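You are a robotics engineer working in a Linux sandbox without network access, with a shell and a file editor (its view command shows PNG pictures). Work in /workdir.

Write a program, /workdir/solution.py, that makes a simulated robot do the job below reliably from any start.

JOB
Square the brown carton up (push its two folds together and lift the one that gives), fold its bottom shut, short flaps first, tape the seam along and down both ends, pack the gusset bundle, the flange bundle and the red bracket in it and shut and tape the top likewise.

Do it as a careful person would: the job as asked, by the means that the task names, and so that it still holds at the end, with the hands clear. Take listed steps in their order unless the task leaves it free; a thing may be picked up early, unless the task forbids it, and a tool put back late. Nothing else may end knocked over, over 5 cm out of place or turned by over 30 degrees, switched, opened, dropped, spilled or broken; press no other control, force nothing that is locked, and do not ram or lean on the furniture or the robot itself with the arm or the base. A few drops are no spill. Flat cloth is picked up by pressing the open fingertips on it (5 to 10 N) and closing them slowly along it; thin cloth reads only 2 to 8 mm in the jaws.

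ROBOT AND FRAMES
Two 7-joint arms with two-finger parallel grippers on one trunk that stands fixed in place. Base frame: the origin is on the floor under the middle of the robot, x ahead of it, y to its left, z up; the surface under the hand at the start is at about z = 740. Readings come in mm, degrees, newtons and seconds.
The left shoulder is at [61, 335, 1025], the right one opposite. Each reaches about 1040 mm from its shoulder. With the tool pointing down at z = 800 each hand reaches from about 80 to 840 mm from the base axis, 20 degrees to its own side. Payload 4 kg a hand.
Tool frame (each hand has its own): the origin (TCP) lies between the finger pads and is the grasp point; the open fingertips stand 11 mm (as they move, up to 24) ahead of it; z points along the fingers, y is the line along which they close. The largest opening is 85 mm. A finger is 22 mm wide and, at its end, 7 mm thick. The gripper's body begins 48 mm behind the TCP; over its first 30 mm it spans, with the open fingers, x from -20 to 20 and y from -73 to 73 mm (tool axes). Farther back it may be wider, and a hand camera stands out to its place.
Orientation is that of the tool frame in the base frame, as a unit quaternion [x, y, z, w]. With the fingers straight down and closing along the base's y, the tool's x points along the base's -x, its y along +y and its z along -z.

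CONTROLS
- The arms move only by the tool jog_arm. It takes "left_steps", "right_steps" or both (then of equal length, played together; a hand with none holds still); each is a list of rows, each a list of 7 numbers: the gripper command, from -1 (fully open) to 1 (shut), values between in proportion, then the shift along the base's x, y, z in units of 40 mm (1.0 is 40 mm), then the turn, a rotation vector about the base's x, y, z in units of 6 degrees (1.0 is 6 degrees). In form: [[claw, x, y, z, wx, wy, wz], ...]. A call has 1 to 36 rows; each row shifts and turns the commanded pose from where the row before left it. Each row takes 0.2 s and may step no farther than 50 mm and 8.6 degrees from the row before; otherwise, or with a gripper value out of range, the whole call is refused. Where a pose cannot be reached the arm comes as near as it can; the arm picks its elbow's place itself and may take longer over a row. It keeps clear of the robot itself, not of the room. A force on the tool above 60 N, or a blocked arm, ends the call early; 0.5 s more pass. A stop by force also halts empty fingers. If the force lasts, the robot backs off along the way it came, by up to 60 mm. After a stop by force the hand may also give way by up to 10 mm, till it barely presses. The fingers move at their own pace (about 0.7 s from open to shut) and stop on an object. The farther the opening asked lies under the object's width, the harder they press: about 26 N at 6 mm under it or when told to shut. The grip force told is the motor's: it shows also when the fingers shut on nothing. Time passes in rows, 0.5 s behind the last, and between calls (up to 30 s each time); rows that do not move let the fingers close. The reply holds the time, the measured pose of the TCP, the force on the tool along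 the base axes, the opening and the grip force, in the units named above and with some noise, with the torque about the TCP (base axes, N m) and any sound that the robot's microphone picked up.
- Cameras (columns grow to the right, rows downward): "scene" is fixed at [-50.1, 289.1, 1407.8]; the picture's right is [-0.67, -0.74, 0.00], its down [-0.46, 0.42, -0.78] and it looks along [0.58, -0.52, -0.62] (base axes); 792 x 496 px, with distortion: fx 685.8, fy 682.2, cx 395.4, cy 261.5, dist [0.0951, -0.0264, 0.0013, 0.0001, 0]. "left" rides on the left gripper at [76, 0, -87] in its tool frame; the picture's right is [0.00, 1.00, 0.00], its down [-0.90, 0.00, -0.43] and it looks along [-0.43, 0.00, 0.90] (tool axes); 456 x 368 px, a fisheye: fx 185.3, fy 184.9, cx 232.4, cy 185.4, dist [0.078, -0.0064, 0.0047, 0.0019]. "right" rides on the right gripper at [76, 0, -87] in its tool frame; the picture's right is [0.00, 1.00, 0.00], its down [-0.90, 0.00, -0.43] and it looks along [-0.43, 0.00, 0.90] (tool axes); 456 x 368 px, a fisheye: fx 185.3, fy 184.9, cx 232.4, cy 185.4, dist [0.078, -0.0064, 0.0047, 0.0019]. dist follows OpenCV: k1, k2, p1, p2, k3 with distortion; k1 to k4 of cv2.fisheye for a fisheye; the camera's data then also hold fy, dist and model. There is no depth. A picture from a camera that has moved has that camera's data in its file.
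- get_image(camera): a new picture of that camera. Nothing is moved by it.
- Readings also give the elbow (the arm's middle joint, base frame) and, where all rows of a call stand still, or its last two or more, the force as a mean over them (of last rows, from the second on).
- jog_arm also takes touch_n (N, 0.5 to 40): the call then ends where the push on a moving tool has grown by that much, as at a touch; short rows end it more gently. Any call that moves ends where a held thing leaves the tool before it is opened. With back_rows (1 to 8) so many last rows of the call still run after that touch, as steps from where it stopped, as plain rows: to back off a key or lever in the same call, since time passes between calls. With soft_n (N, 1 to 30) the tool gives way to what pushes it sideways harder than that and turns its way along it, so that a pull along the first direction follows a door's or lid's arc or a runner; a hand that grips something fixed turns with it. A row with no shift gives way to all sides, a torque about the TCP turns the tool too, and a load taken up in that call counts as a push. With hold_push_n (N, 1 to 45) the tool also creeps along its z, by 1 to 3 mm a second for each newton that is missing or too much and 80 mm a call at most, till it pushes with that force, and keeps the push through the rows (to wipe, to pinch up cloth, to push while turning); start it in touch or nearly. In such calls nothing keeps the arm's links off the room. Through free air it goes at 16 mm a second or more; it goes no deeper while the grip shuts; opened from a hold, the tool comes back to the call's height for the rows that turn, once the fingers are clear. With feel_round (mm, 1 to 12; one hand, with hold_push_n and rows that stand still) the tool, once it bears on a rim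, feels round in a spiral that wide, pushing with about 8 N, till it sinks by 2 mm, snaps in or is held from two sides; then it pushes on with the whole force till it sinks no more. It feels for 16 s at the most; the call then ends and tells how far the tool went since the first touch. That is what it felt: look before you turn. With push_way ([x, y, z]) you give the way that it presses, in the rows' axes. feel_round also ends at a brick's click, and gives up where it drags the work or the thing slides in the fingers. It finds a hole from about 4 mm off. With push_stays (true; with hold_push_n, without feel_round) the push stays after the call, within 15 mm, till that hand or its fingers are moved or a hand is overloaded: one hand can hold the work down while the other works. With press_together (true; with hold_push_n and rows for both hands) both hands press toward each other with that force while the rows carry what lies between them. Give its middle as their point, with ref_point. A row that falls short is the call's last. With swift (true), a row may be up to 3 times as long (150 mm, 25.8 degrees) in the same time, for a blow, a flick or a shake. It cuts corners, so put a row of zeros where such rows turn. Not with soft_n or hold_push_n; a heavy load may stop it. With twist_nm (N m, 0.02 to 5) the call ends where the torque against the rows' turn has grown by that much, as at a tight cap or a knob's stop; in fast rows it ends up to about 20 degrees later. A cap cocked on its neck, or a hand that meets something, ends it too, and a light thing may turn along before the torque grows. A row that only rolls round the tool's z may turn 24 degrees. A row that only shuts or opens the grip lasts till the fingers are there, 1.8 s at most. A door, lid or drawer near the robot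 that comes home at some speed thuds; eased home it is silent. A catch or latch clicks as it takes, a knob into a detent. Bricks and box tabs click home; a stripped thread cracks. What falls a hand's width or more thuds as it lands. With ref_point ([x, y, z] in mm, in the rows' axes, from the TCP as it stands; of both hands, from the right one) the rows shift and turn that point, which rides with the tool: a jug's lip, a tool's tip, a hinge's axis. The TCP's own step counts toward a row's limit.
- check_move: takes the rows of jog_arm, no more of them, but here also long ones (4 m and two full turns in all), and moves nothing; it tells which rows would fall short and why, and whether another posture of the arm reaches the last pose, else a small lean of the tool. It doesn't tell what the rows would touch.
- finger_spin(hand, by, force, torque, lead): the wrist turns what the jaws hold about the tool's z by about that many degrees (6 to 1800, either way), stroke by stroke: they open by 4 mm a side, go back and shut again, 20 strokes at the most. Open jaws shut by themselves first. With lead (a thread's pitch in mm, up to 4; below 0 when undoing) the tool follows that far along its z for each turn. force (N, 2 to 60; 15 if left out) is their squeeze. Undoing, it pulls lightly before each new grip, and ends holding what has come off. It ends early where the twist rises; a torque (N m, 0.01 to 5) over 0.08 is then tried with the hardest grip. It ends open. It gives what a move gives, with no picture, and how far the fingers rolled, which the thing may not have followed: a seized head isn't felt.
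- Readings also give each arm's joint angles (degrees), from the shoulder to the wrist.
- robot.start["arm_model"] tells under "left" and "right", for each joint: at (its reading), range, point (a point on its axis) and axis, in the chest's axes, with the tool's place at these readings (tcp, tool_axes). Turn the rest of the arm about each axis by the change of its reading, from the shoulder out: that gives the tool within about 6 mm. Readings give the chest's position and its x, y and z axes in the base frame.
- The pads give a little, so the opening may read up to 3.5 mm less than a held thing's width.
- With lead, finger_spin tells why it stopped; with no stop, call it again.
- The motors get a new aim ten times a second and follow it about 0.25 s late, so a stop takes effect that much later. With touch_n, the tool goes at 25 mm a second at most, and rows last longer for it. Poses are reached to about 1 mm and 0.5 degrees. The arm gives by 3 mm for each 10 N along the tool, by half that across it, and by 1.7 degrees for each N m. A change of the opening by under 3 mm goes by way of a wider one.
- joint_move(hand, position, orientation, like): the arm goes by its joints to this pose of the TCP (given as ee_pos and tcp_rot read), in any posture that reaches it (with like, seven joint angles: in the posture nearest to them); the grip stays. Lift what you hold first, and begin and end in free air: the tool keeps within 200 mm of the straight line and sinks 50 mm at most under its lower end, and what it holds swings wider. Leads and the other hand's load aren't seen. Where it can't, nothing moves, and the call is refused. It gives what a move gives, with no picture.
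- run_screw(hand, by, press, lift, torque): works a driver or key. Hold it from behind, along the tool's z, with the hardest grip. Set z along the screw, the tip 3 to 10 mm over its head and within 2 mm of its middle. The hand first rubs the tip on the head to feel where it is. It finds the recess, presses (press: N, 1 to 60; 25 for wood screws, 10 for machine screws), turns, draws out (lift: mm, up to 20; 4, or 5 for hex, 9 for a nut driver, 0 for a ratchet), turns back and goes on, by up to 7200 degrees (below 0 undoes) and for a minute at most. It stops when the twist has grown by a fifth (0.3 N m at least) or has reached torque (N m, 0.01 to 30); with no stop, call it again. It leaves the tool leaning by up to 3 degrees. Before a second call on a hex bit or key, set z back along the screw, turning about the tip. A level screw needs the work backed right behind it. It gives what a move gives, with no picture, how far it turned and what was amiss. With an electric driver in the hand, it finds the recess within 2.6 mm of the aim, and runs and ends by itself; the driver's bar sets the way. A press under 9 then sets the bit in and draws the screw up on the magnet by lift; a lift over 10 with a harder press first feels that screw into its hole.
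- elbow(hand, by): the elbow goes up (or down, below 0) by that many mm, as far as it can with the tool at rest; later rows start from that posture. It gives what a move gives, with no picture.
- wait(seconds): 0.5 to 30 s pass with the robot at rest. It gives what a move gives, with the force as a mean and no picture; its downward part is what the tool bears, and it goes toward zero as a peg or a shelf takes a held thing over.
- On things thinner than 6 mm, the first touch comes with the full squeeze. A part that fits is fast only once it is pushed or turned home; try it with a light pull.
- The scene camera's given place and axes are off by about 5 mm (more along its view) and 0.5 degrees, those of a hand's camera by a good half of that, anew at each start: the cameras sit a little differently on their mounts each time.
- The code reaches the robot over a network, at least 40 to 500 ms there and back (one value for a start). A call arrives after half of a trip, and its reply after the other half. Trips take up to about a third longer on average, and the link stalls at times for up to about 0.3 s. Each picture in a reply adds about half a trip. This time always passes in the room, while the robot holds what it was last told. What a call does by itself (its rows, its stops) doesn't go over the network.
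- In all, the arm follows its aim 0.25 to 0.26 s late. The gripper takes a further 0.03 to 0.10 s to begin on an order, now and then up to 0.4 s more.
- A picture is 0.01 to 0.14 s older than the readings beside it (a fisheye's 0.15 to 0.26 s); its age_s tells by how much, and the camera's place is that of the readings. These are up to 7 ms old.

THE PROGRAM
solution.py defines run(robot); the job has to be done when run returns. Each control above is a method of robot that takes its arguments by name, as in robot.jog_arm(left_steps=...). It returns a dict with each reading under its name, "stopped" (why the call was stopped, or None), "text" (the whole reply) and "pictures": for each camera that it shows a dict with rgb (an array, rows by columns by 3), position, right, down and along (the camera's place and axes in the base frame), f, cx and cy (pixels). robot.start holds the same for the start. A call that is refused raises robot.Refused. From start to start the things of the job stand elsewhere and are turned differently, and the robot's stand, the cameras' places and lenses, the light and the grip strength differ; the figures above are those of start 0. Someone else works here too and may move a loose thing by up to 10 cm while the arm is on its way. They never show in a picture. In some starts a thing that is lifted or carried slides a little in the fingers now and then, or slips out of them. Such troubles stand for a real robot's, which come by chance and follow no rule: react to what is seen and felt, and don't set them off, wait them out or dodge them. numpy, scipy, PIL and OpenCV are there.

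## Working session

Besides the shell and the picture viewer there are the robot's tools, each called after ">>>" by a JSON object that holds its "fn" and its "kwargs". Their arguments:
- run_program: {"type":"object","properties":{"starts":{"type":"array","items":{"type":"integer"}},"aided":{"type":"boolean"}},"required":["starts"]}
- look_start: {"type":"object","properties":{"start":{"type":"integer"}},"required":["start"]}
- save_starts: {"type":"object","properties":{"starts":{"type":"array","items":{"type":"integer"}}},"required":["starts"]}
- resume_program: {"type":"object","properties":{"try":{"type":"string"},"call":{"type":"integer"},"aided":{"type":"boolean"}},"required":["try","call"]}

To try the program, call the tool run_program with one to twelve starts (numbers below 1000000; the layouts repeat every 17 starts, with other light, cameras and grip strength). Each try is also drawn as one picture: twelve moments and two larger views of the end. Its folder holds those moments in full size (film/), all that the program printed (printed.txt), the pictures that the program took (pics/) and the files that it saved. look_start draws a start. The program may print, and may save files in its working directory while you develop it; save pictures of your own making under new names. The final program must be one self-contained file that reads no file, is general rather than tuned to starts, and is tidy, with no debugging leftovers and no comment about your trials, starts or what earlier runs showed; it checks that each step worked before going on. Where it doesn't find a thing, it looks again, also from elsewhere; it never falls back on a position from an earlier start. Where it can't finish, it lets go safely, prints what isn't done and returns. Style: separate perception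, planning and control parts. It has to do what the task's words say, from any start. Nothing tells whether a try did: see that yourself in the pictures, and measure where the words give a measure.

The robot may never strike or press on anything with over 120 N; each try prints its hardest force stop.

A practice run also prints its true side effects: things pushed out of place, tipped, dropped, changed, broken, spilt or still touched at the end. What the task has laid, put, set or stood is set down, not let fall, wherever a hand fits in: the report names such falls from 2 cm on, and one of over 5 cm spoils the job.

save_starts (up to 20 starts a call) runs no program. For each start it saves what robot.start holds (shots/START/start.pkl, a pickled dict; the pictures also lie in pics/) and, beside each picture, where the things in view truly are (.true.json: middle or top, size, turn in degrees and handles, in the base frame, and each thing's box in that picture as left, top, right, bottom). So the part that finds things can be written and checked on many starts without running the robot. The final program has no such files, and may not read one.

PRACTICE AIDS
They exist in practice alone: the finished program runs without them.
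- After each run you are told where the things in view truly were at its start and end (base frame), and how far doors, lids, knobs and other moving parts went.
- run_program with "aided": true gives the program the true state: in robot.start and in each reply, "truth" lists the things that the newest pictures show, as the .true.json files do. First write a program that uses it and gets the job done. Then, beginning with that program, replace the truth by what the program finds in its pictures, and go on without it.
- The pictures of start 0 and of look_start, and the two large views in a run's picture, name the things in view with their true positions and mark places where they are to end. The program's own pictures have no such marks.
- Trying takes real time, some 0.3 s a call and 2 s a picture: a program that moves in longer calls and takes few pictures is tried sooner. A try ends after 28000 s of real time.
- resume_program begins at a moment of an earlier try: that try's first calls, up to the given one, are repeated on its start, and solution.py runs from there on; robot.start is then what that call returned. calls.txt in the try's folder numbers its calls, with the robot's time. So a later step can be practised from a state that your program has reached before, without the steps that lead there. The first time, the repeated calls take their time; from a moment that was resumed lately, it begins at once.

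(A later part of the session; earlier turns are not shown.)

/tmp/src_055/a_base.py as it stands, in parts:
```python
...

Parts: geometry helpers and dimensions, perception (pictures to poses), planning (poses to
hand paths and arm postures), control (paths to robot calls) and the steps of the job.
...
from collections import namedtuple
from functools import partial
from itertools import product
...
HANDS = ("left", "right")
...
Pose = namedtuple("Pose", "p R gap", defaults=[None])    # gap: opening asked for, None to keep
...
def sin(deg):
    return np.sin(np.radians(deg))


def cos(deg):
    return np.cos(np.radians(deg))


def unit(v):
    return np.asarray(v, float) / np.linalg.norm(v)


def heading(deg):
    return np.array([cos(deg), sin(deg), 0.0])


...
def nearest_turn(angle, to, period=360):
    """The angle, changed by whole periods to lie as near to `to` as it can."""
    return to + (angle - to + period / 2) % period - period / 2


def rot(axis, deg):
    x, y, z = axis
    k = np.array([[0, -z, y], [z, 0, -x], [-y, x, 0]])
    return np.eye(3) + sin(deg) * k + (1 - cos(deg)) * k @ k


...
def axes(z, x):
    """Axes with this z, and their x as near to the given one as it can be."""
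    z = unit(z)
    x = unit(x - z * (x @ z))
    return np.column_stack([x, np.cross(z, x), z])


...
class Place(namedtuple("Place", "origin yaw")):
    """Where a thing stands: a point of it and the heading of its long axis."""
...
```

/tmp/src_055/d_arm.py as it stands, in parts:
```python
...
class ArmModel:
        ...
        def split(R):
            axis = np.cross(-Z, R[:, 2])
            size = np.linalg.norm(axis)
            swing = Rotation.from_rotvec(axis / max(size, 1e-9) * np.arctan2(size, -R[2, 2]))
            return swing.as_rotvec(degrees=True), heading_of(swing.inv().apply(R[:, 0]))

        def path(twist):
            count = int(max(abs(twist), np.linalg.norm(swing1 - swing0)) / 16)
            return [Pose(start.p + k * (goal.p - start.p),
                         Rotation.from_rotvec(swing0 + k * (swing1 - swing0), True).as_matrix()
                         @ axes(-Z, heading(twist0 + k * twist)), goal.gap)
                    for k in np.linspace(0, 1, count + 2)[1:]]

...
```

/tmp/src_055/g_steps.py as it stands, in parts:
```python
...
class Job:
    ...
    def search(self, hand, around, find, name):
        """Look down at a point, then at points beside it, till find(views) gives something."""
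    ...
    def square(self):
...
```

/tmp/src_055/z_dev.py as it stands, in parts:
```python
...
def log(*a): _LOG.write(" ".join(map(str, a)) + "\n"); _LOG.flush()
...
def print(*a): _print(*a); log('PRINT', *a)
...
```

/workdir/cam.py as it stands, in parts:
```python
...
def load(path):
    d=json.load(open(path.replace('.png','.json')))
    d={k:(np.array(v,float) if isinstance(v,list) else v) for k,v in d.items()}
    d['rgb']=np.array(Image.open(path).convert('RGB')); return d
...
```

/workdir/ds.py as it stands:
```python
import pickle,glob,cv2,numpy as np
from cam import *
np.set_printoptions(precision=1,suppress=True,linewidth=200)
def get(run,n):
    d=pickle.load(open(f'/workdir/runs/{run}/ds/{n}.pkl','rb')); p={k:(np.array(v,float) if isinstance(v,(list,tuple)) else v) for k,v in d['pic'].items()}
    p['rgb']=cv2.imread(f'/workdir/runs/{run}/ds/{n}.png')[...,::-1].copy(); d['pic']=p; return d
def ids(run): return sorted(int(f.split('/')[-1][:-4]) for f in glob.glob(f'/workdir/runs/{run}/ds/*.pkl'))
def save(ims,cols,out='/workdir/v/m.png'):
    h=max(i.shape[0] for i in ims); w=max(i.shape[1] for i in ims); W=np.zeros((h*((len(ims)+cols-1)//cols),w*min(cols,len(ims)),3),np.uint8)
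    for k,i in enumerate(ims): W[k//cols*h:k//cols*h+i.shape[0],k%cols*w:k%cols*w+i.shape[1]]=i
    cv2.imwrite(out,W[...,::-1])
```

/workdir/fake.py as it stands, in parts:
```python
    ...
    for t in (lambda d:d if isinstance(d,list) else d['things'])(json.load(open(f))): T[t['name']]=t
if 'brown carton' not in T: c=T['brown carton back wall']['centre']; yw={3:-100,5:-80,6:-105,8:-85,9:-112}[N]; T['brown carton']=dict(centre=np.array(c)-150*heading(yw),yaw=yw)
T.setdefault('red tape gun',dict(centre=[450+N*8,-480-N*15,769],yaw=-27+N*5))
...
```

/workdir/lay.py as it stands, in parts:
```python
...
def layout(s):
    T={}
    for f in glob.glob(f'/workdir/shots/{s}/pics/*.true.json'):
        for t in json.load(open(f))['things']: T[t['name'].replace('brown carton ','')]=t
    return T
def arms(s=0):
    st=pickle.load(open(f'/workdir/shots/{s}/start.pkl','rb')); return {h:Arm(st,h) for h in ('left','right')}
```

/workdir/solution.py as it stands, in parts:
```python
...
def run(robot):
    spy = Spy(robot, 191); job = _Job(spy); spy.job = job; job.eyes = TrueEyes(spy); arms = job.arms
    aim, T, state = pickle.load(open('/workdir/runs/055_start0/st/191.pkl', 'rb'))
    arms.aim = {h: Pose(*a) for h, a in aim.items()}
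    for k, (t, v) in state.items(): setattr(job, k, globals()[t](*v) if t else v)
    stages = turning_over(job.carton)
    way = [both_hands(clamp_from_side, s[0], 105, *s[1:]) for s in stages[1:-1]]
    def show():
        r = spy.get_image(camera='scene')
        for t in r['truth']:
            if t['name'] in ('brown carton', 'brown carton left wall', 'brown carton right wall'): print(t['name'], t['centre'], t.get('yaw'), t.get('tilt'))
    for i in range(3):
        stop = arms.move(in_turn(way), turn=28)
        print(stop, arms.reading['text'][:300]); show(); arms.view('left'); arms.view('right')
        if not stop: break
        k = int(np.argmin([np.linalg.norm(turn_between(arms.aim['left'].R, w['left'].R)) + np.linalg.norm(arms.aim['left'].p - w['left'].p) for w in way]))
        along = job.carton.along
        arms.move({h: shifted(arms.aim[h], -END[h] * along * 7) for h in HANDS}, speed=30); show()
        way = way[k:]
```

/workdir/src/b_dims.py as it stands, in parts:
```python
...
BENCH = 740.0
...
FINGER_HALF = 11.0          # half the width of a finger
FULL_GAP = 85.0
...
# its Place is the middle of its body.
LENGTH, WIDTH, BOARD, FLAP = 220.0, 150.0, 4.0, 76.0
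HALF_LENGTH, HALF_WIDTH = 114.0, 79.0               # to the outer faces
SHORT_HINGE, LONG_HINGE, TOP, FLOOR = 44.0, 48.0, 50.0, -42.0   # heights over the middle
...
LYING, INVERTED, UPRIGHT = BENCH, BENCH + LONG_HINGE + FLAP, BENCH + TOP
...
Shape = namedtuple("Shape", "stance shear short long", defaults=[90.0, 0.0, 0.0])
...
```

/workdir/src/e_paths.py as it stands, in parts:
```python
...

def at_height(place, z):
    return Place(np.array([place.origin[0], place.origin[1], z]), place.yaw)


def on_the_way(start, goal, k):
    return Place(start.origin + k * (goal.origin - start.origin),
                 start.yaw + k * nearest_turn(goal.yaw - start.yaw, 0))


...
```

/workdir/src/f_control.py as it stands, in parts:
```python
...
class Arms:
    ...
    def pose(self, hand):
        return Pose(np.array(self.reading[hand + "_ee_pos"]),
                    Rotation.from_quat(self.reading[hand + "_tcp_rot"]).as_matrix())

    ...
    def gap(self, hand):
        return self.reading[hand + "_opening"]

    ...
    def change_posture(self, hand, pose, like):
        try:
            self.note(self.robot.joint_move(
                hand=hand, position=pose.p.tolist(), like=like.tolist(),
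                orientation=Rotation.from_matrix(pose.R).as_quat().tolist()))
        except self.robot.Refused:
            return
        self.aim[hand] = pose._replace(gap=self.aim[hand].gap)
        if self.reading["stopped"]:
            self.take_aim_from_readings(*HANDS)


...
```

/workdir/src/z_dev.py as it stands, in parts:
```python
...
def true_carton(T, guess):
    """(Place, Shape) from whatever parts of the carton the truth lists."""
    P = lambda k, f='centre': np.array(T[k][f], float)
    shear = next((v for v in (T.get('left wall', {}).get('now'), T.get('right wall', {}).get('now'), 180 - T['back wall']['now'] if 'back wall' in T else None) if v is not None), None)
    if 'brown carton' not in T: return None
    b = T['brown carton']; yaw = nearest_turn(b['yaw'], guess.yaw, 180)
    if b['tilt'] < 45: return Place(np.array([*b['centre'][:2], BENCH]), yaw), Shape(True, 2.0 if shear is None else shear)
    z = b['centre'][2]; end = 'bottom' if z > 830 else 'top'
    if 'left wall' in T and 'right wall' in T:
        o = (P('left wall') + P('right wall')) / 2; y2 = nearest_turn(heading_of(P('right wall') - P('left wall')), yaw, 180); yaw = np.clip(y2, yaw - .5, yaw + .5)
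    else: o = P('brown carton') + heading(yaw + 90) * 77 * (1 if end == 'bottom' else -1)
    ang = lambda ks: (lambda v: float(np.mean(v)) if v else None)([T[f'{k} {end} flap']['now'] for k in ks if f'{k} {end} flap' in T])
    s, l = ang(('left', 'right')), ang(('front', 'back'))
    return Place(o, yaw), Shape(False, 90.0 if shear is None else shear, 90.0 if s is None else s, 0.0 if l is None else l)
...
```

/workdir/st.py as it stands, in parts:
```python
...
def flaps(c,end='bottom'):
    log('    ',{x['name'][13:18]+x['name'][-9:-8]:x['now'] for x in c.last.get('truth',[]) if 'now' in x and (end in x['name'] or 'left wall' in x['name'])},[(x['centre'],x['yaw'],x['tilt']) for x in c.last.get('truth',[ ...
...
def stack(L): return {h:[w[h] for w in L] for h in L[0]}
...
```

View /workdir/v/m.png

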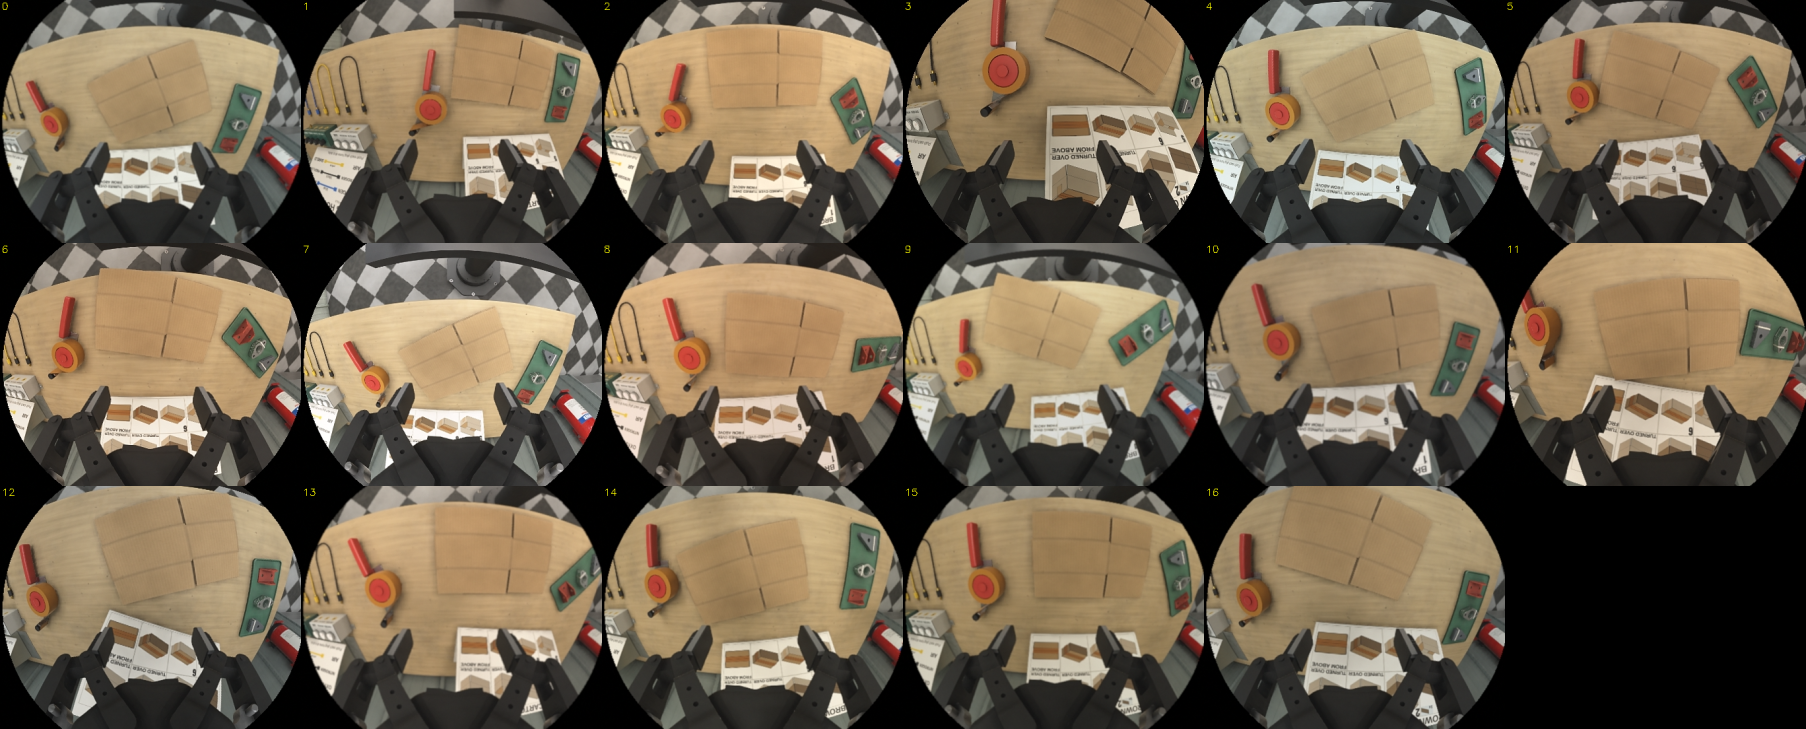

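```bash
cd /workdir; cat > src/c_see.py <<'E'
# =============================================================================================
# Perception: pictures
# =============================================================================================
BINS = 8        # directions in which edges are looked for


def edge_filters(angle):
    """A pair of filters that answer to steps and to thin lines with their normal at `angle`."""
    v, u = np.mgrid[-5:6, -5:6]
    n, t = (u * cos(angle) + v * sin(angle)) / 1.15, (v * cos(angle) - u * sin(angle)) / 2.2
    bell = np.exp(-(n * n + t * t) / 2)
    step, line = n * bell, (n * n - (n * n * bell).sum() / bell.sum()) * bell
    return 2 * step / np.abs(step).sum(), 1.7 * line / np.abs(line).sum()


class View:
    """A picture of a hand's fisheye camera: where points fall in it, its colours and its edges."""

    def __init__(self, picture, hand):
        self.position = np.array(picture["position"], float)
        self.axes = np.array([picture[axis] for axis in ("right", "down", "along")], float)
        self.focal = np.array([picture["f"], picture["fy"]])
        self.centre = np.array([picture["cx"], picture["cy"]])
        self.dist, self.hand = np.array(picture["dist"], float), hand
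        r, g, b = np.log(np.asarray(picture["rgb"], np.float32) + 12).transpose(2, 0, 1)
        self.tint = np.dstack([r - g, g - b, g])
        self.lit = ndimage.binary_erosion(ndimage.binary_fill_holes(np.exp(g) > 22), iterations=4)
        self.free = self.lit & ~self.behind_fingers()

    def pixels(self, points):
        x, y, z = np.moveaxis((points - self.position).astype(np.float32)
                              @ self.axes.T.astype(np.float32), -1, 0)
        aside = np.hypot(x, y) + 1e-6
        angle = np.minimum(np.arctan2(aside, z), 1.5)
        scale = angle * np.polyval([*self.dist[::-1], 1], angle * angle) / aside
        return np.stack([x * scale, y * scale], -1) * self.focal + self.centre

    def behind_fingers(self):
        reach = 24 - 13 * (self.hand.gap / FULL_GAP) ** 2
        tips = [[FINGER_HALF, side * (self.hand.gap / 2 + 9), reach] for side in (-1, 1)]
        (left, row), (right, _) = self.pixels(self.hand.p + tips @ self.hand.R.T)
        v, u = np.indices(self.lit.shape)
        return v > row - 10 + 0.9 * np.maximum(0, np.maximum(left - 8 - u, u - right - 8))

    @cached_property
    def edges(self):
        """How strong an edge of each direction is at each pixel."""
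        tint = self.tint * np.float32([2.5, 2.5, 1])
        energy = np.array([np.sqrt(sum(np.square(cv2.filter2D(tint, -1, kernel)).sum(2)
                                       for kernel in edge_filters(180 * i / BINS)))
                           for i in range(BINS)])
        return np.maximum(energy - np.roll(energy, BINS // 2, 0), 0)

    @cached_property
    def near_edges(self):
        """How sure it is that an edge of each direction lies within a few pixels."""
        disc = cv2.getStructuringElement(cv2.MORPH_ELLIPSE, (5, 5))
        return np.array([cv2.GaussianBlur(cv2.dilate(sureness(edges) * self.free, disc), (0, 0), 1)
                         for edges in self.edges])

    def at(self, image, pixels, *layer):
        """The image's values at the nearest pixels; beyond its border, zero."""
        u, v = np.moveaxis(np.rint(pixels).astype(int), -1, 0)
        rows, columns = self.lit.shape
        inside = (u >= 0) & (u < columns) & (v >= 0) & (v < rows)
        return image[(*layer, v * inside, u * inside)] * inside

    def lines(self, points, steps):
        """For short edges in space: pixels, unit normals, bins of direction, lengths in pixels."""
        pixels = self.pixels(points)
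        du, dv = np.moveaxis(self.pixels(points + steps / 4) - pixels, -1, 0) * 4
        length = np.hypot(du, dv) + 1e-6
        bins = np.rint(np.arctan2(du, -dv) * BINS / np.pi).astype(int) % BINS
        return pixels, np.stack([-dv, du], -1) / length[..., None], bins, length

    def sees(self, sketch):
        """Which of a sketch's edge points are hidden neither by the fingers nor by its boards."""
        seen = self.at(self.free, self.pixels(sketch.points))
        rays = sketch.points - self.position
        margin = 1 - 7 / np.linalg.norm(rays, axis=1)
        for corner, a, b in sketch.boards:
            inverse = np.linalg.inv(np.column_stack([a, b, np.cross(a, b)]))
            start, way = inverse @ (self.position - corner), rays @ inverse.T
            k = -start[2] / (way[:, 2] + 1e-12)
            hit = start[:2] + k[:, None] * way[:, :2]
            seen &= ~((k > 0) & (k < margin) & (np.abs(hit - 0.5) < 0.495).all(1))
        return seen


def sureness(strength):
    return strength ** 2 / (strength ** 2 + 0.03 ** 2)


# =============================================================================================
# Perception: sketches of the things, and how they are fitted to pictures
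# =============================================================================================
# points, steps: middles and spans of short pieces of edge; boards: (corner, side, side) each.
Sketch = namedtuple("Sketch", "points steps boards", defaults=[()])


def sketch_of(lines, spacing, boards=()):
    """A sketch of lines, each given by its corners."""
    points, steps = [], []
    for line in lines:
        for a, b in zip(line, line[1:]):
            count = int(np.linalg.norm(b - a) / spacing + 0.87)
            points.append(a + np.outer(np.arange(count) + 0.5, b - a) / count)
            steps.append(np.tile((b - a) / count, (count, 1)))
    return Sketch(np.vstack(points), np.vstack(steps), boards)


def carton_sketch(place, shape):
    """The outlines of the outer faces of all walls and flaps."""
    lying = shape.stance == LYING
    sideways, upward = (Z, -place.across) if lying else (place.across, Z)
    long, short = LENGTH * place.along, WIDTH * (place.along * cos(shape.shear)
                                                 + sideways * sin(shape.shear))
    first = place.at(-LENGTH / 2, 0, BOARD) if lying else place.origin - (long + short) / 2
    corners = first + np.array([0 * long, long, long + short, short, 0 * long])
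    lines, boards = [], []
    for i, (a, b) in enumerate(zip(corners, corners[1:])):
        run = unit(b - a)
        out = np.cross(run, upward)
        hinge, angle = (SHORT_HINGE, shape.short) if i % 2 else (LONG_HINGE, shape.long)
        face, width, height = a + BOARD * out - hinge * upward, b - a, 2 * hinge * upward
        lines.append([face, face + width, face + width + height, face + height, face])
        boards.append((face - BOARD / 2 * out, width, height))
        for side, fold in ((upward, angle), (-upward, 90 * (shape.stance == UPRIGHT))):
            root = a + BOARD / 2 * out + hinge * side + SLOT / 2 * run
            width, height = b - a - SLOT * run, FLAP * (side * cos(fold) - out * sin(fold))
            face = root + BOARD / 2 * (out * cos(fold) + side * sin(fold))
            lines.append([face, face + height, face + height + width, face + width])
            boards.append((root, width, height))
    return sketch_of(lines, 7, boards)


def match(views, sketch):
    """How surely the sketch's visible edges lie on edges of the pictures, from 0 to 1."""
    support = total = 0.0
    for view in views:
        seen = view.sees(sketch)
        pixels, normals, bins, lengths = view.lines(sketch.points[seen], sketch.steps[seen])
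        strength = [view.at(view.edges, pixels + k * normals, bins) for k in (-1, 0, 1)]
        support += lengths @ sureness(np.max(strength, 0))
        total += lengths.sum()
    return support / max(total, 60)


def scan(views, sketch, place, reach, turn, step, count=3):
    """The best few places for a sketch, within `reach` and `turn` of where it is drawn."""
    offsets = np.arange(-(reach // step), reach // step + 1) * step
    shifts = np.array([(x, y, 0) for x in offsets for y in offsets], np.float32)
    size = np.linalg.norm((sketch.points - place.origin)[:, :2], axis=1).max()
    turns = np.linspace(-turn, turn, 2 * int(np.radians(turn) * size / step / 1.5 + 1) + 1)
    scores = np.zeros((len(turns), len(shifts)))
    for view in views:
        seen = np.flatnonzero(view.sees(sketch))
        seen = seen[::len(seen) // 110 + 1]
        weights = view.lines(sketch.points[seen], sketch.steps[seen])[3]
        for score, angle in zip(scores, turns):
            R = rot(Z, angle).T
            points = (sketch.points[seen] - place.origin) @ R + place.origin + shifts[:, None]
            pixels, _, bins, _ = view.lines(points, sketch.steps[seen] @ R)
            score += view.at(view.near_edges, pixels, bins) @ weights / max(weights.sum(), 1)
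    peaks = scores.reshape(len(turns), len(offsets), -1)
    peaks = (peaks * (peaks == ndimage.maximum_filter(peaks, 3))).ravel()
    return [Place(place.origin + shifts[best % len(shifts)], place.yaw + turns[best // len(shifts)])
            for best in np.argsort(-peaks)[:count]]


def refine(views, draw, values, spreads):
    """The values, each known to its spread, for which draw(values) lies on the pictures' edges."""
    first = values = np.array(values, float)
    for reach in (7, 5, 4, 3, 2, 2):
        sketch = draw(values)
        nudged = [draw(values + 0.1 * nudge).points for nudge in np.eye(len(values))]
        rows, misses = [np.diag(1 / np.array(spreads))], [(first - values) / spreads]
        for view in views:
            seen = view.sees(sketch)
            pixels, normals, bins, lengths = view.lines(sketch.points[seen], sketch.steps[seen])
            miss, sure = nearest_edges(view, pixels, normals, bins, reach)
            weights = np.sqrt(sure * lengths / 10 / (1 + (2 * miss / reach) ** 2))
            slopes = [10 * ((view.pixels(points[seen]) - pixels) * normals).sum(1)
                      for points in nudged]
            rows.append(np.transpose(slopes) * weights[:, None])
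            misses.append(miss * weights)
        values = values + np.linalg.lstsq(np.vstack(rows), np.hstack(misses), rcond=None)[0]
    return values


def nearest_edges(view, pixels, normals, bins, reach):
    """How far along its normal each pixel's nearest clear edge lies, and how sure that is."""
    offsets = np.arange(-reach - 0.5, reach + 0.6, 0.5)
    u, v = np.moveaxis(pixels[:, None] + offsets[:, None] * normals[:, None], -1, 0)
    strength = ndimage.map_coordinates(view.edges, [bins[:, None] + 0 * u, v, u], order=1)
    middle, offsets = strength[:, 1:-1], offsets[1:-1]
    sure = sureness(middle) * ((middle >= strength[:, :-2]) & (middle >= strength[:, 2:]))
    best = np.argmax(sure * middle ** 0.25 * np.exp(-(offsets / reach) ** 2), 1)
    return offsets[best], sure[np.arange(len(best)), best]


class Eyes:
    def carton(self, views, guess, shapes, reach=120, turn=30):
        """The carton's place and shape, if one of these shapes is seen near the guess."""
        fits = []
        for shape in shapes:
            place = at_height(guess, shape.stance)

            def read(values):
                return (Place(np.array([*values[:2], shape.stance]), values[2]),
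                        Shape(shape.stance, *values[3:]))

            for start in scan(views, carton_sketch(place, shape), place, reach, turn, 7):
                found = read(refine(views, lambda values: carton_sketch(*read(values)),
                                    [*start.origin[:2], start.yaw, *shape[1:]],
                                    [20, 20, 10, 3, 8, 8]))
                fits.append((match(views, carton_sketch(*found)), found))
        score, found = max(fits, key=lambda fit: fit[0])
        self.fits = fits
        return found if score > 0.5 else None


E
python3 - <<'E'
def sub(f, a, b):
    s=open(f).read(); assert a in s,(f,a); open(f,'w').write(s.replace(a,b,1))
sub('/workdir/src/a_base.py','from functools import partial','from functools import cached_property, partial')
sub('/workdir/src/b_dims.py','LENGTH, WIDTH, BOARD, FLAP = 220.0, 150.0, 4.0, 76.0','LENGTH, WIDTH, BOARD, FLAP, SLOT = 220.0, 150.0, 4.0, 76.0, 6.0')
sub('/workdir/src/e_paths.py','''def at_height(place, z):
    return Place(np.array([place.origin[0], place.origin[1], z]), place.yaw)


''','')
s=open('/workdir/src/a_base.py').read().rstrip('\n')+'''


def at_height(place, z):
    return Place(np.array([place.origin[0], place.origin[1], z]), place.yaw)


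'''
open('/workdir/src/a_base.py','w').write(s)
E
cat > pv.py <<'E'
"""dev helpers for perception"""
import sys,glob,time,pickle,json; sys.path.insert(0,'/workdir')
exec(''.join(open(f).read() for f in sorted(glob.glob('/workdir/src/[a-e]_*.py'))))
import ds
from ds import get,ids,save
RUNS=['055_start0','055_start1','055_start7','055_start8','055_start9','055_start14']
def hand_of(r,h): return Pose(np.array(r[h+'_ee_pos']),Rotation.from_quat(r[h+'_tcp_rot']).as_matrix(),r[h+'_opening'])
def view_of(d):
    v=View(d['pic'],hand_of(d['reading'],d['camera'])); v.rgb=d['pic']['rgb']; return v
def shot(s,h):
    st=pickle.load(open(f'/workdir/shots/{s}/start.pkl','rb')); v=View(st['pictures'][h],hand_of(st,h)); v.rgb=np.array(st['pictures'][h]['rgb'])
    T={}
    for f in glob.glob(f'/workdir/shots/{s}/pics/*.true.json'):
        j=json.load(open(f))
        for t in (j if isinstance(j,list) else j['things']): T[t['name'].replace('brown carton ','')]=t
    return v,T
def true_carton(T, guess):
    P = lambda k, f='centre': np.array(T[k][f], float)
    shear = next((v for v in (T.get('left wall', {}).get('now'), T.get('right wall', {}).get('now'), 180 - T['back wall']['now'] if 'back wall' in T else None) if v is not None), None)
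    if 'brown carton' not in T: return None
    b = T['brown carton']; yaw = nearest_turn(b['yaw'], guess.yaw, 180)
    if b['tilt'] < 45: return Place(np.array([*b['centre'][:2], BENCH]), yaw), Shape(LYING, 2.0 if shear is None else shear)
    z = b['centre'][2]; end = 'bottom' if z > 830 else 'top'
    sh=90.0 if shear is None else shear
    if end=='top': sh=180-sh
    o = P('brown carton') + (heading(yaw + 90) * 77 + heading(yaw)*75*cos(sh)) * (1 if end == 'bottom' else -1)
    if 'left wall' in T and 'right wall' in T: o = (P('left wall') + P('right wall')) / 2
    ang = lambda ks: (lambda v: float(np.mean(v)) if v else None)([T[f'{k} {end} flap']['now'] for k in ks if f'{k} {end} flap' in T])
    s, l = ang(('left', 'right')), ang(('front', 'back')); st=INVERTED if end=='bottom' else UPRIGHT
    return Place(np.array([*o[:2],st]), yaw), Shape(st, sh, 90.0 if s is None else s, 0.0 if l is None else l)
def overlay(v,sk,k=2,col=(0,255,255),im=None,text=None,allp=False):
    if im is None: im=cv2.resize(v.rgb,None,fx=k,fy=k,interpolation=cv2.INTER_CUBIC)
    seen=v.sees(sk)|allp
    for p in v.pixels(sk.points[seen]): cv2.circle(im,(int((p[0]+.5)*k),int((p[1]+.5)*k)),1 if k>1 else 0,col,-1)
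    if text: cv2.putText(im,text,(2,14),0,.5,(255,255,0),1)
    return im
E
cat > /tmp/p1.py <<'E'
exec(open('/workdir/pv.py').read())
run='055_start14'; ims=[]; E=Eyes()
for n in (4,20,38,51,63,155):
    d=get(run,n); v=view_of(d); g=Place(*d['carton']); tp,ts=true_carton(d['truth'],g)
    t=time.time(); r=E.carton([v],g,[ts]); print(n,round(time.time()-t,1),tp,ts,'\n   ',r,[round(f[0],2) for f in E.fits])
    best=max(E.fits,key=lambda f:f[0])[1]
    ims.append(overlay(v,carton_sketch(*best))[:480,160:760])
save(ims,3)
E
python3 /tmp/p1.py
```

```text
Traceback (most recent call last):
  File "/tmp/p1.py", line 4, in <module>
    d=get(run,n); v=view_of(d); g=Place(*d['carton']); tp,ts=true_carton(d['truth'],g)
                    ~~~~~~~^^^
  File "<string>", line 9, in view_of
  File "<string>", line 7, in hand_of
KeyError: 'right_ee_pos'
```

View /workdir/v/m.png

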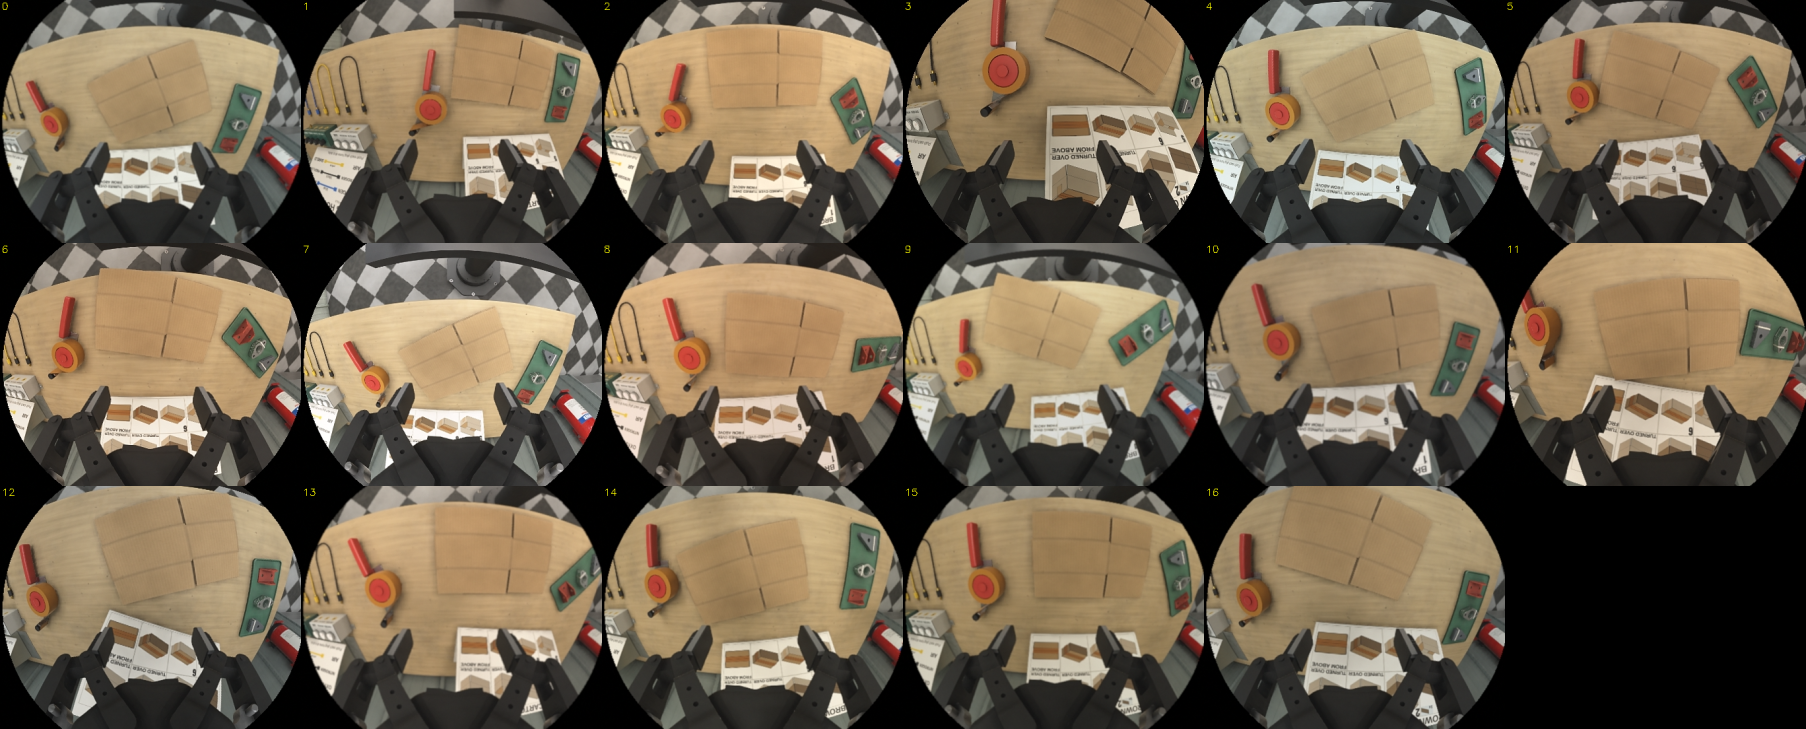

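```bash
cd /workdir; python3 - <<'E'
s=open('pv.py').read()
a=s.index('def view_of(d):'); b=s.index('def shot(')
s=s[:a]+'''import re,functools
@functools.lru_cache(None)
def mount(run,h):
    s=int(run.split('start')[1]); st=pickle.load(open(f'/workdir/shots/{s}/start.pkl','rb')); p=st['pictures'][h]; H=hand_of(st,h)
    C=np.array([p[k] for k in ('right','down','along')]); return C@(H.p-p['position']), C@H.R
def load(run,n):
    d=get(run,n); h=d['camera']; p=d['pic']
    if d.get('hand'): hand=Pose(*d['hand'])
    else:
        gap=85
        for l in open(f'/workdir/runs/{run}/log.txt'):
            m=re.match(r'\\[(\\d+)\\]',l)
            if m and int(m[1])>n: break
            m=re.search(r'\\| '+h[0]+r' \\[[^|]*? g(-?\\d+)/',l)
            if m: gap=int(m[1])
        o,R=mount(run,h); C=np.array([p[k] for k in ('right','down','along')]); hand=Pose(p['position']+C.T@o,C.T@R,gap)
    v=View(p,hand); v.rgb=p['rgb']; v.d=d; v.T=d['truth']; v.guess=Place(*d['carton']); return v
'''+s[b:]
open('pv.py','w').write(s)
E
cat > /tmp/p1.py <<'E'
exec(open('/workdir/pv.py').read())
run='055_start14'; ims=[]; E=Eyes()
for n in (4,20,38,51,63,155):
    v=load(run,n); g=v.guess; tp,ts=true_carton(v.T,g)
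    t=time.time(); r=E.carton([v],g,[ts]); print(n,round(time.time()-t,1),tp,ts,'\n   ',r,[round(f[0],2) for f in E.fits])
    best=max(E.fits,key=lambda f:f[0])[1]
    ims.append(overlay(v,carton_sketch(*best))[:480,160:760])
save(ims,3)
E
python3 /tmp/p1.py
```

```text
4 0.8 Place(origin=array([ 488., -124.,  740.]), yaw=-75.0) Shape(stance=740.0, shear=2.0, short=0.0, long=0.0) 
    (Place(origin=array([ 494.6, -117.3,  740. ]), yaw=np.float64(-74.98305538343344)), Shape(stance=740.0, shear=np.float64(5.663100938281165), short=np.float64(-2.042494535658654), long=np.float64(3.5645490743842068))) [np.float64(0.8), np.float64(0.55), np.float64(0.53)]
20 0.5 Place(origin=array([ 529., -271.,  740.]), yaw=-75.0) Shape(stance=740.0, shear=80.4, short=0.0, long=0.0) 
    (Place(origin=array([ 538.2, -274.7,  740. ]), yaw=np.float64(-75.24598525041817)), Shape(stance=740.0, shear=np.float64(83.28753104052562), short=np.float64(0.4078791212961256), long=np.float64(-3.0479570103902582))) [np.float64(0.84), np.float64(0.72), np.float64(0.51)]
38 0.5 Place(origin=array([ 447. , -194.5,  864. ]), yaw=-89.0) Shape(stance=864.0, shear=88.4, short=0.0, long=0.0) 
    (Place(origin=array([ 454. , -189.1,  864. ]), yaw=np.float64(-89.1212402808668)), Shape(stance=864.0, shear=np.float64(87.99879382376527), short=np.float64(-0.1016077296957483), long=np.float64(-0.2477377288767255))) [np.float64(0.77), np.float64(0.59), np.float64(0.57)]
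51 0.5 Place(origin=array([ 447. , -195.5,  864. ]), yaw=np.float64(-88.0)) Shape(stance=864.0, shear=87.3, short=107.0, long=0.0) 
    (Place(origin=array([ 452.6, -191.6,  864. ]), yaw=np.float64(-88.75324398228584)), Shape(stance=864.0, shear=np.float64(87.24271299952355), short=np.float64(107.22510015645103), long=np.float64(-0.5541900126719068))) [np.float64(0.9), np.float64(0.65), np.float64(0.61)]
63 0.5 Place(origin=array([ 448. , -195.1,  864. ]), yaw=np.float64(-89.0)) Shape(stance=864.0, shear=87.4, short=98.35, long=53.4) 
    (Place(origin=array([ 453.1, -191.8,  864. ]), yaw=np.float64(-89.41003301424648)), Shape(stance=864.0, shear=np.float64(88.20970037843215), short=np.float64(95.6400898852384), long=np.float64(54.31082151865168))) [np.float64(0.91), np.float64(0.67), np.float64(0.64)]
155 0.4 Place(origin=array([ 411.5, -216. ,  864. ]), yaw=-147.0) Shape(stance=864.0, shear=88.7, short=98.3, long=90.7) 
    (Place(origin=array([ 417.8, -211.7,  864. ]), yaw=np.float64(-147.2876038841306)), Shape(stance=864.0, shear=np.float64(89.18764278098318), short=np.float64(70.22618922709661), long=np.float64(72.0253134547564))) [np.float64(0.6), np.float64(0.48), np.float64(0.56)]
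```

View /workdir/v/m.png

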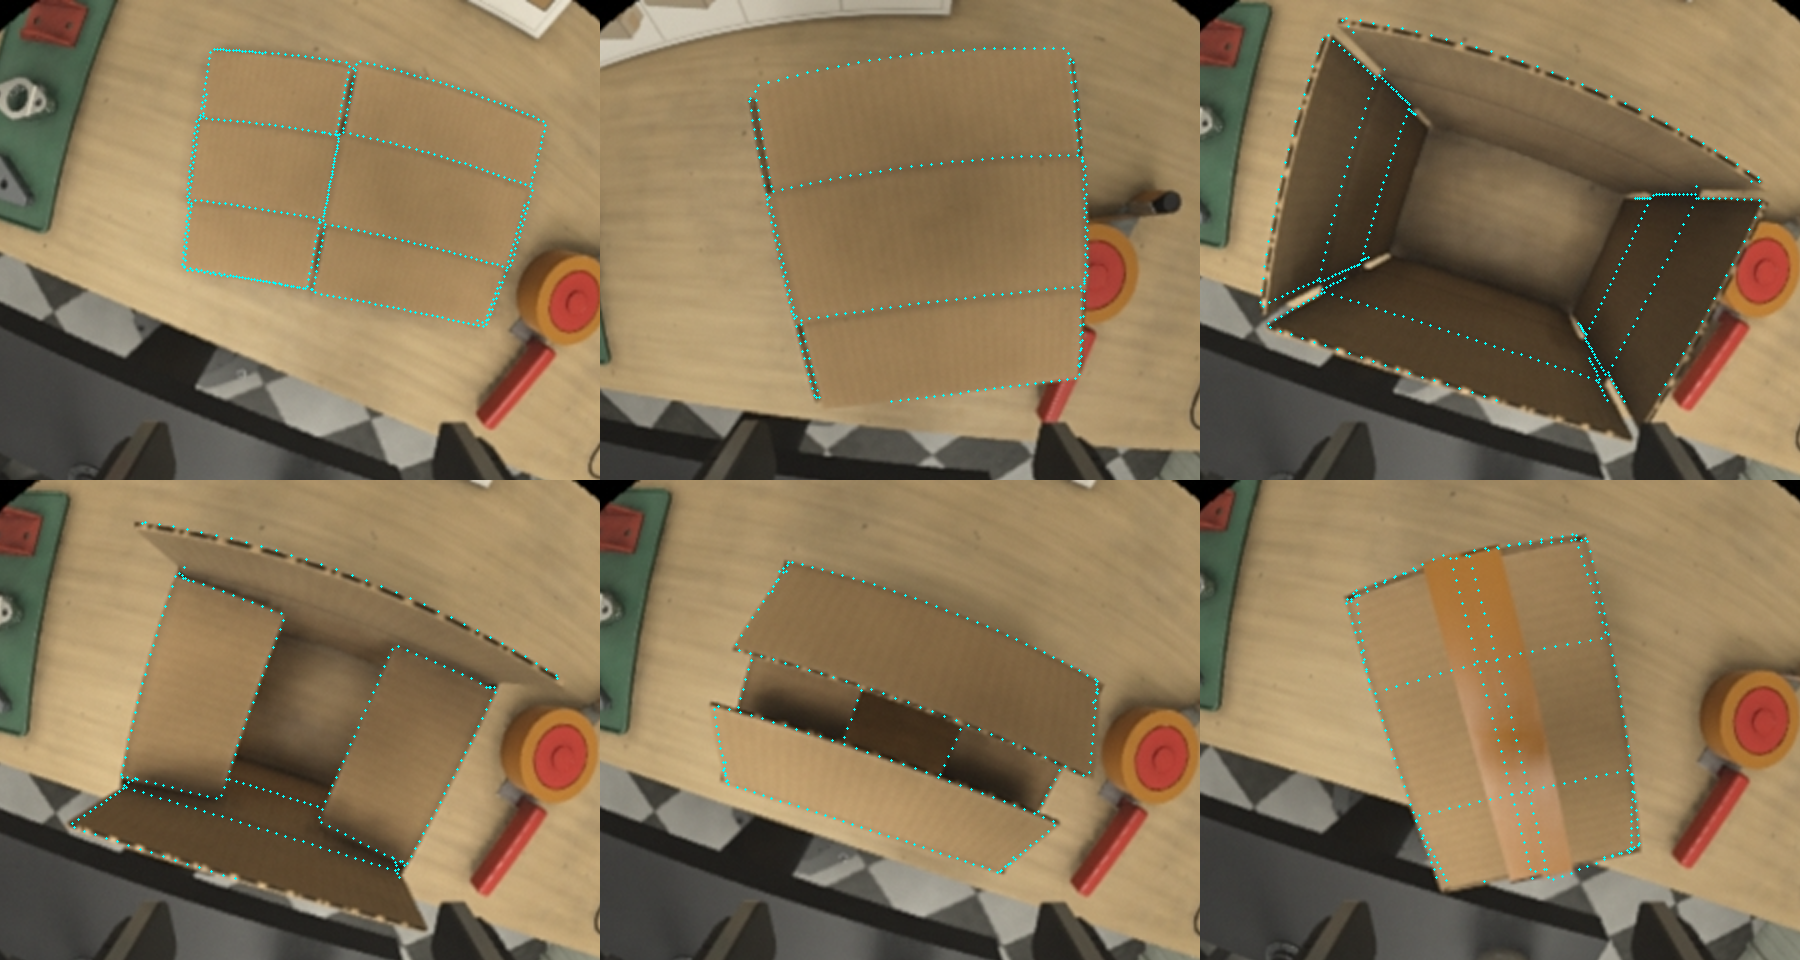

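```bash
cd /workdir; cat > /tmp/p2.py <<'E'
exec(open('/workdir/pv.py').read())
ims=[]
for s,h in ((14,'right'),(0,'right'),(7,'left'),(1,'left')):
    v=load(f'055_start{s}',[n for n in ids(f'055_start{s}') if get(f'055_start{s}',n)['camera']==h and 'search' in get(f'055_start{s}',n)['tag']][0]) if (s,h)!=(7,'left') else shot(2,'left')[0]
    g=v.hand.gap; lines=[]
    for side in (-1,1):
        y0,y1=side*g/2,side*(g/2+7)
        lines+= [np.array([[-11,y0,-26],[-11,y0,11],[11,y0,11],[11,y0,-26]],float),np.array([[11,y0,11],[11,y1,11],[11,y1,-26]],float)]
    sk=sketch_of([v.hand.p+l@v.hand.R.T for l in lines],2)
    rgb=(255*(v.rgb/255.)**.55).astype(np.uint8); k=6; v.rgb=rgb
    im=overlay(v,sk,k,allp=True); c=v.pixels(sk.points).mean(0)*k
    ims.append(im[int(c[1])-170:int(c[1])+230,int(c[0])-700:int(c[0])+700]); print(g)
save(ims,1)
E
python3 /tmp/p2.py
```

```text
85
85
85.3
85
```

View /workdir/v/m.png

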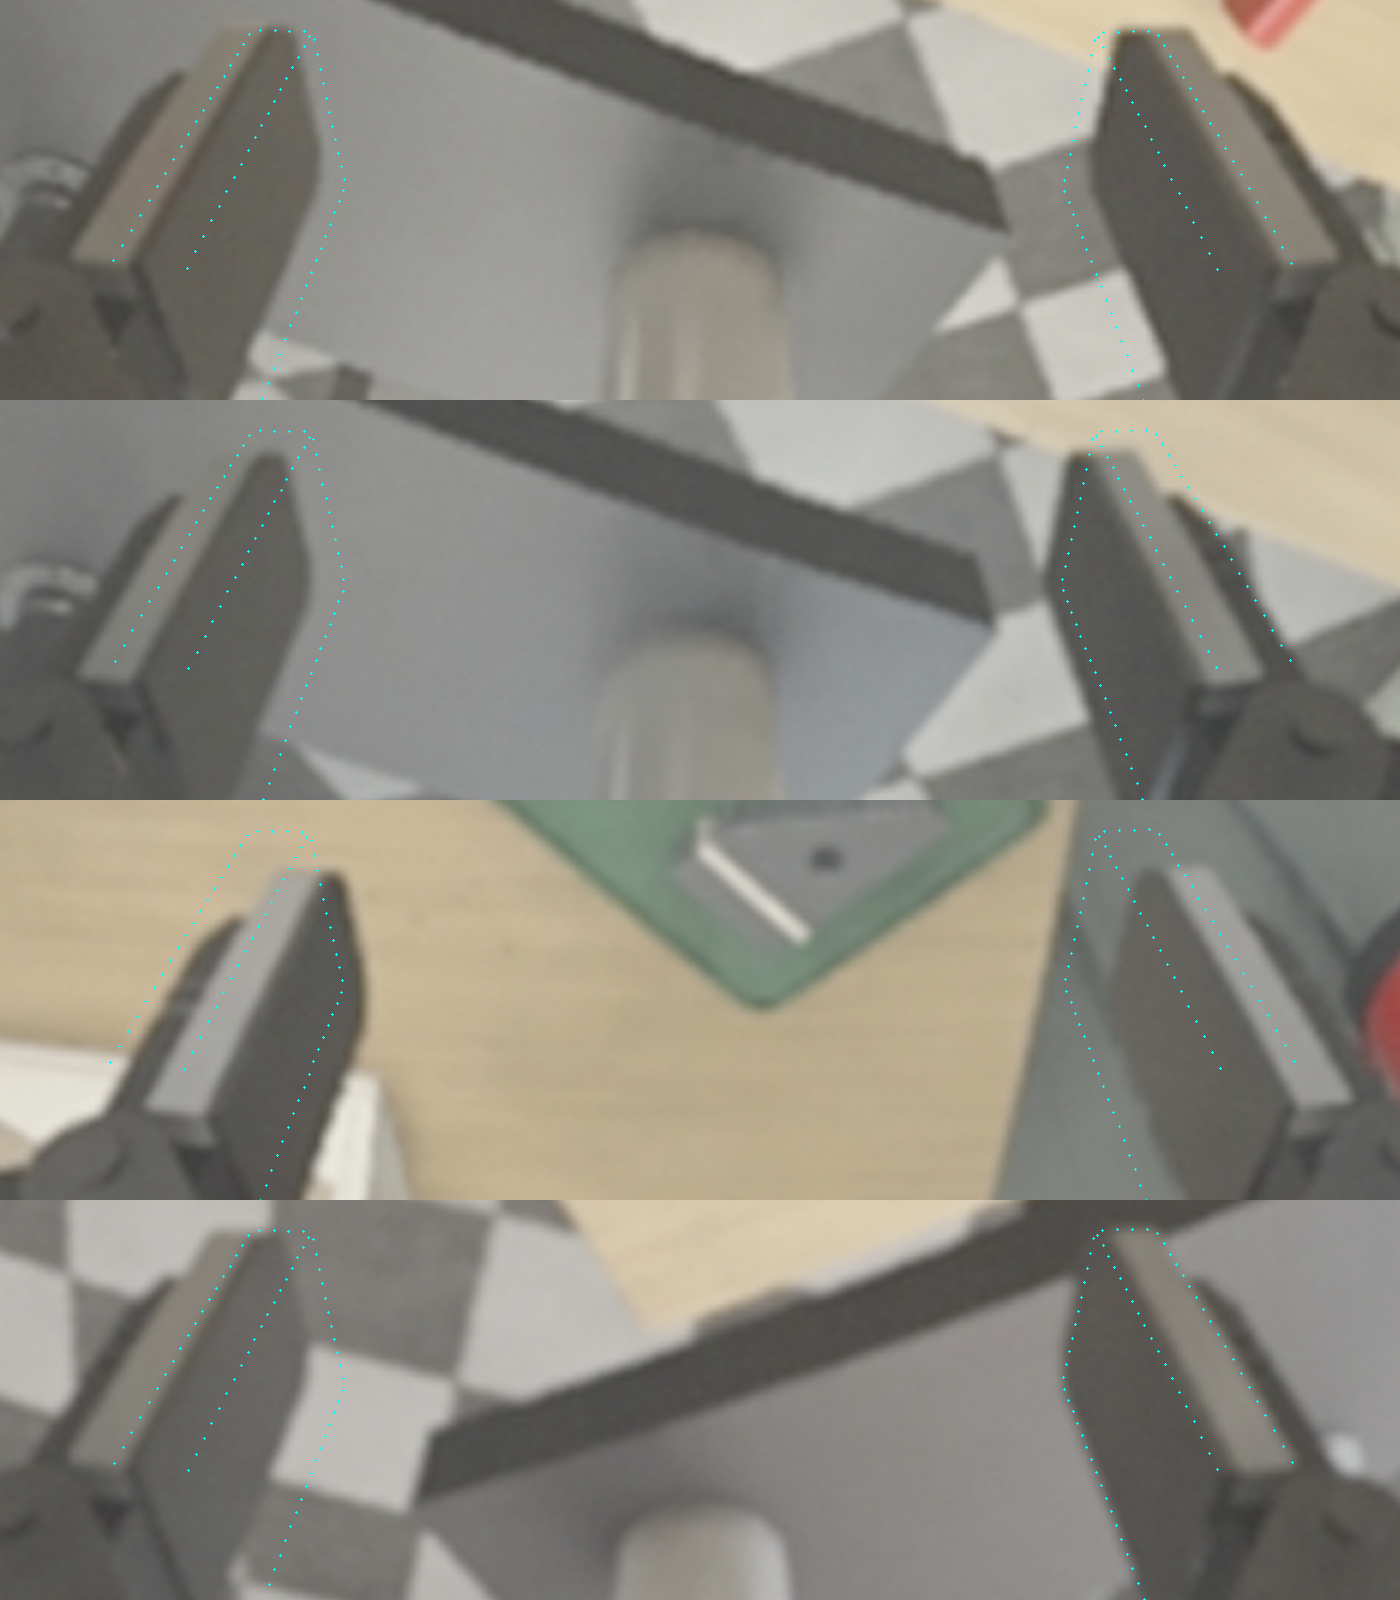

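```bash
cd /workdir; cat > /tmp/p3.py <<'E'
exec(open('/workdir/pv.py').read())
def fingers(hand,e,geo=(0,7,11,-26,11)):
    lines=[]; dy,th,tip,root,w=geo
    for side in (-1,1):
        y0,y1=side*(hand.gap/2+dy),side*(hand.gap/2+dy+th)
        lines+= [np.array([[-w,y0,root],[-w,y0,tip],[w,y0,tip],[w,y1,tip],[w,y1,root],[w,y0,root],[w,y0,tip]],float)]
    return sketch_of([hand.p+(l-e)@hand.R.T for l in lines],2.03)
def calib(v,geo=(0,7,11,-26,11)):
    v.free=v.lit; fits=[]
    for e in product((-5,0,5),(-5,0,5),(-4,4)):
        e=refine([v],lambda e:fingers(v.hand,e,geo),e,[10,10,10]); fits.append((match([v],fingers(v.hand,e,geo)),e))
    return max(fits,key=lambda f:f[0])
if __name__=='__main__':
  ims=[];A=[]
  for s in range(17):
    for h in HANDS:
        v,T=shot(s,h); m,e=calib(v); A.append(e); print(s,h,round(m,2),e)
        if s<6:
            sk=fingers(v.hand,e); v.rgb=(255*(v.rgb/255.)**.55).astype(np.uint8); k=4; im=overlay(v,sk,k,allp=True); c=v.pixels(sk.points).mean(0)*k
            ims.append(im[int(c[1])-110:int(c[1])+160,int(c[0])-470:int(c[0])+470])
  print(np.mean(A,0),np.std(A,0)); save(ims,2)
E
time python3 /tmp/p3.py
```

```text
0 left 0.93 [-1.3  1.5  4. ]
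0 right 0.92 [-0.9  2.9  4.1]
1 left 0.92 [-4.4  2.2  3.5]
1 right 0.92 [-2.8 -3.7  1.5]
2 left 0.95 [ 0.7 -4.2  5.7]
2 right 0.91 [-2.9 -0.2  2.7]
3 left 0.91 [-0.1  0.8 -0.1]
3 right 0.92 [-3.9  1.2  2.3]
4 left 0.93 [ 1.2  1.1 -2.5]
4 right 0.92 [-5.4 -0.3  4.2]
5 left 0.92 [-1.9 -1.8  1.2]
5 right 0.94 [-3.  -1.1  2.9]
6 left 0.9 [-0.4  0.5  2.8]
6 right 0.92 [-0.8  2.   3.7]
7 left 0.91 [-0.6 -0.6  0.2]
7 right 0.94 [-1.1  0.8  0.1]
8 left 0.91 [ 0.2  0.6 -3.2]
8 right 0.93 [ 4.4 -3.  -3.1]
9 left 0.91 [-3.7 -1.9  3.7]
9 right 0.92 [-3.   1.1  4.6]
10 left 0.92 [-0.7  3.6  1.9]
10 right 0.91 [-2.3  5.4  2.7]
11 left 0.94 [-4.  -0.6 -0.1]
11 right 0.92 [-6.8  0.  10.3]
12 left 0.92 [ 0.8  0.9 -0.4]
12 right 0.93 [ 2.   0.8 -1.9]
13 left 0.91 [-3.6 -1.6  3.8]
13 right 0.91 [-2.6 -1.1  5.3]
14 left 0.9 [ 3.5 -1.9 -0.3]
14 right 0.91 [-6.3 -0.1  5.3]
15 left 0.92 [-4.3 -2.2  1.6]
15 right 0.94 [-2.2  1.6  1.2]
16 left 0.91 [2.9 4.5 1.9]
16 right 0.9 [-0.7  4.8  2.7]
[-1.6  0.4  2.1] [2.6 2.2 2.7]
real	0m12.517s
user	0m12.450s
sys	0m0.268s
```

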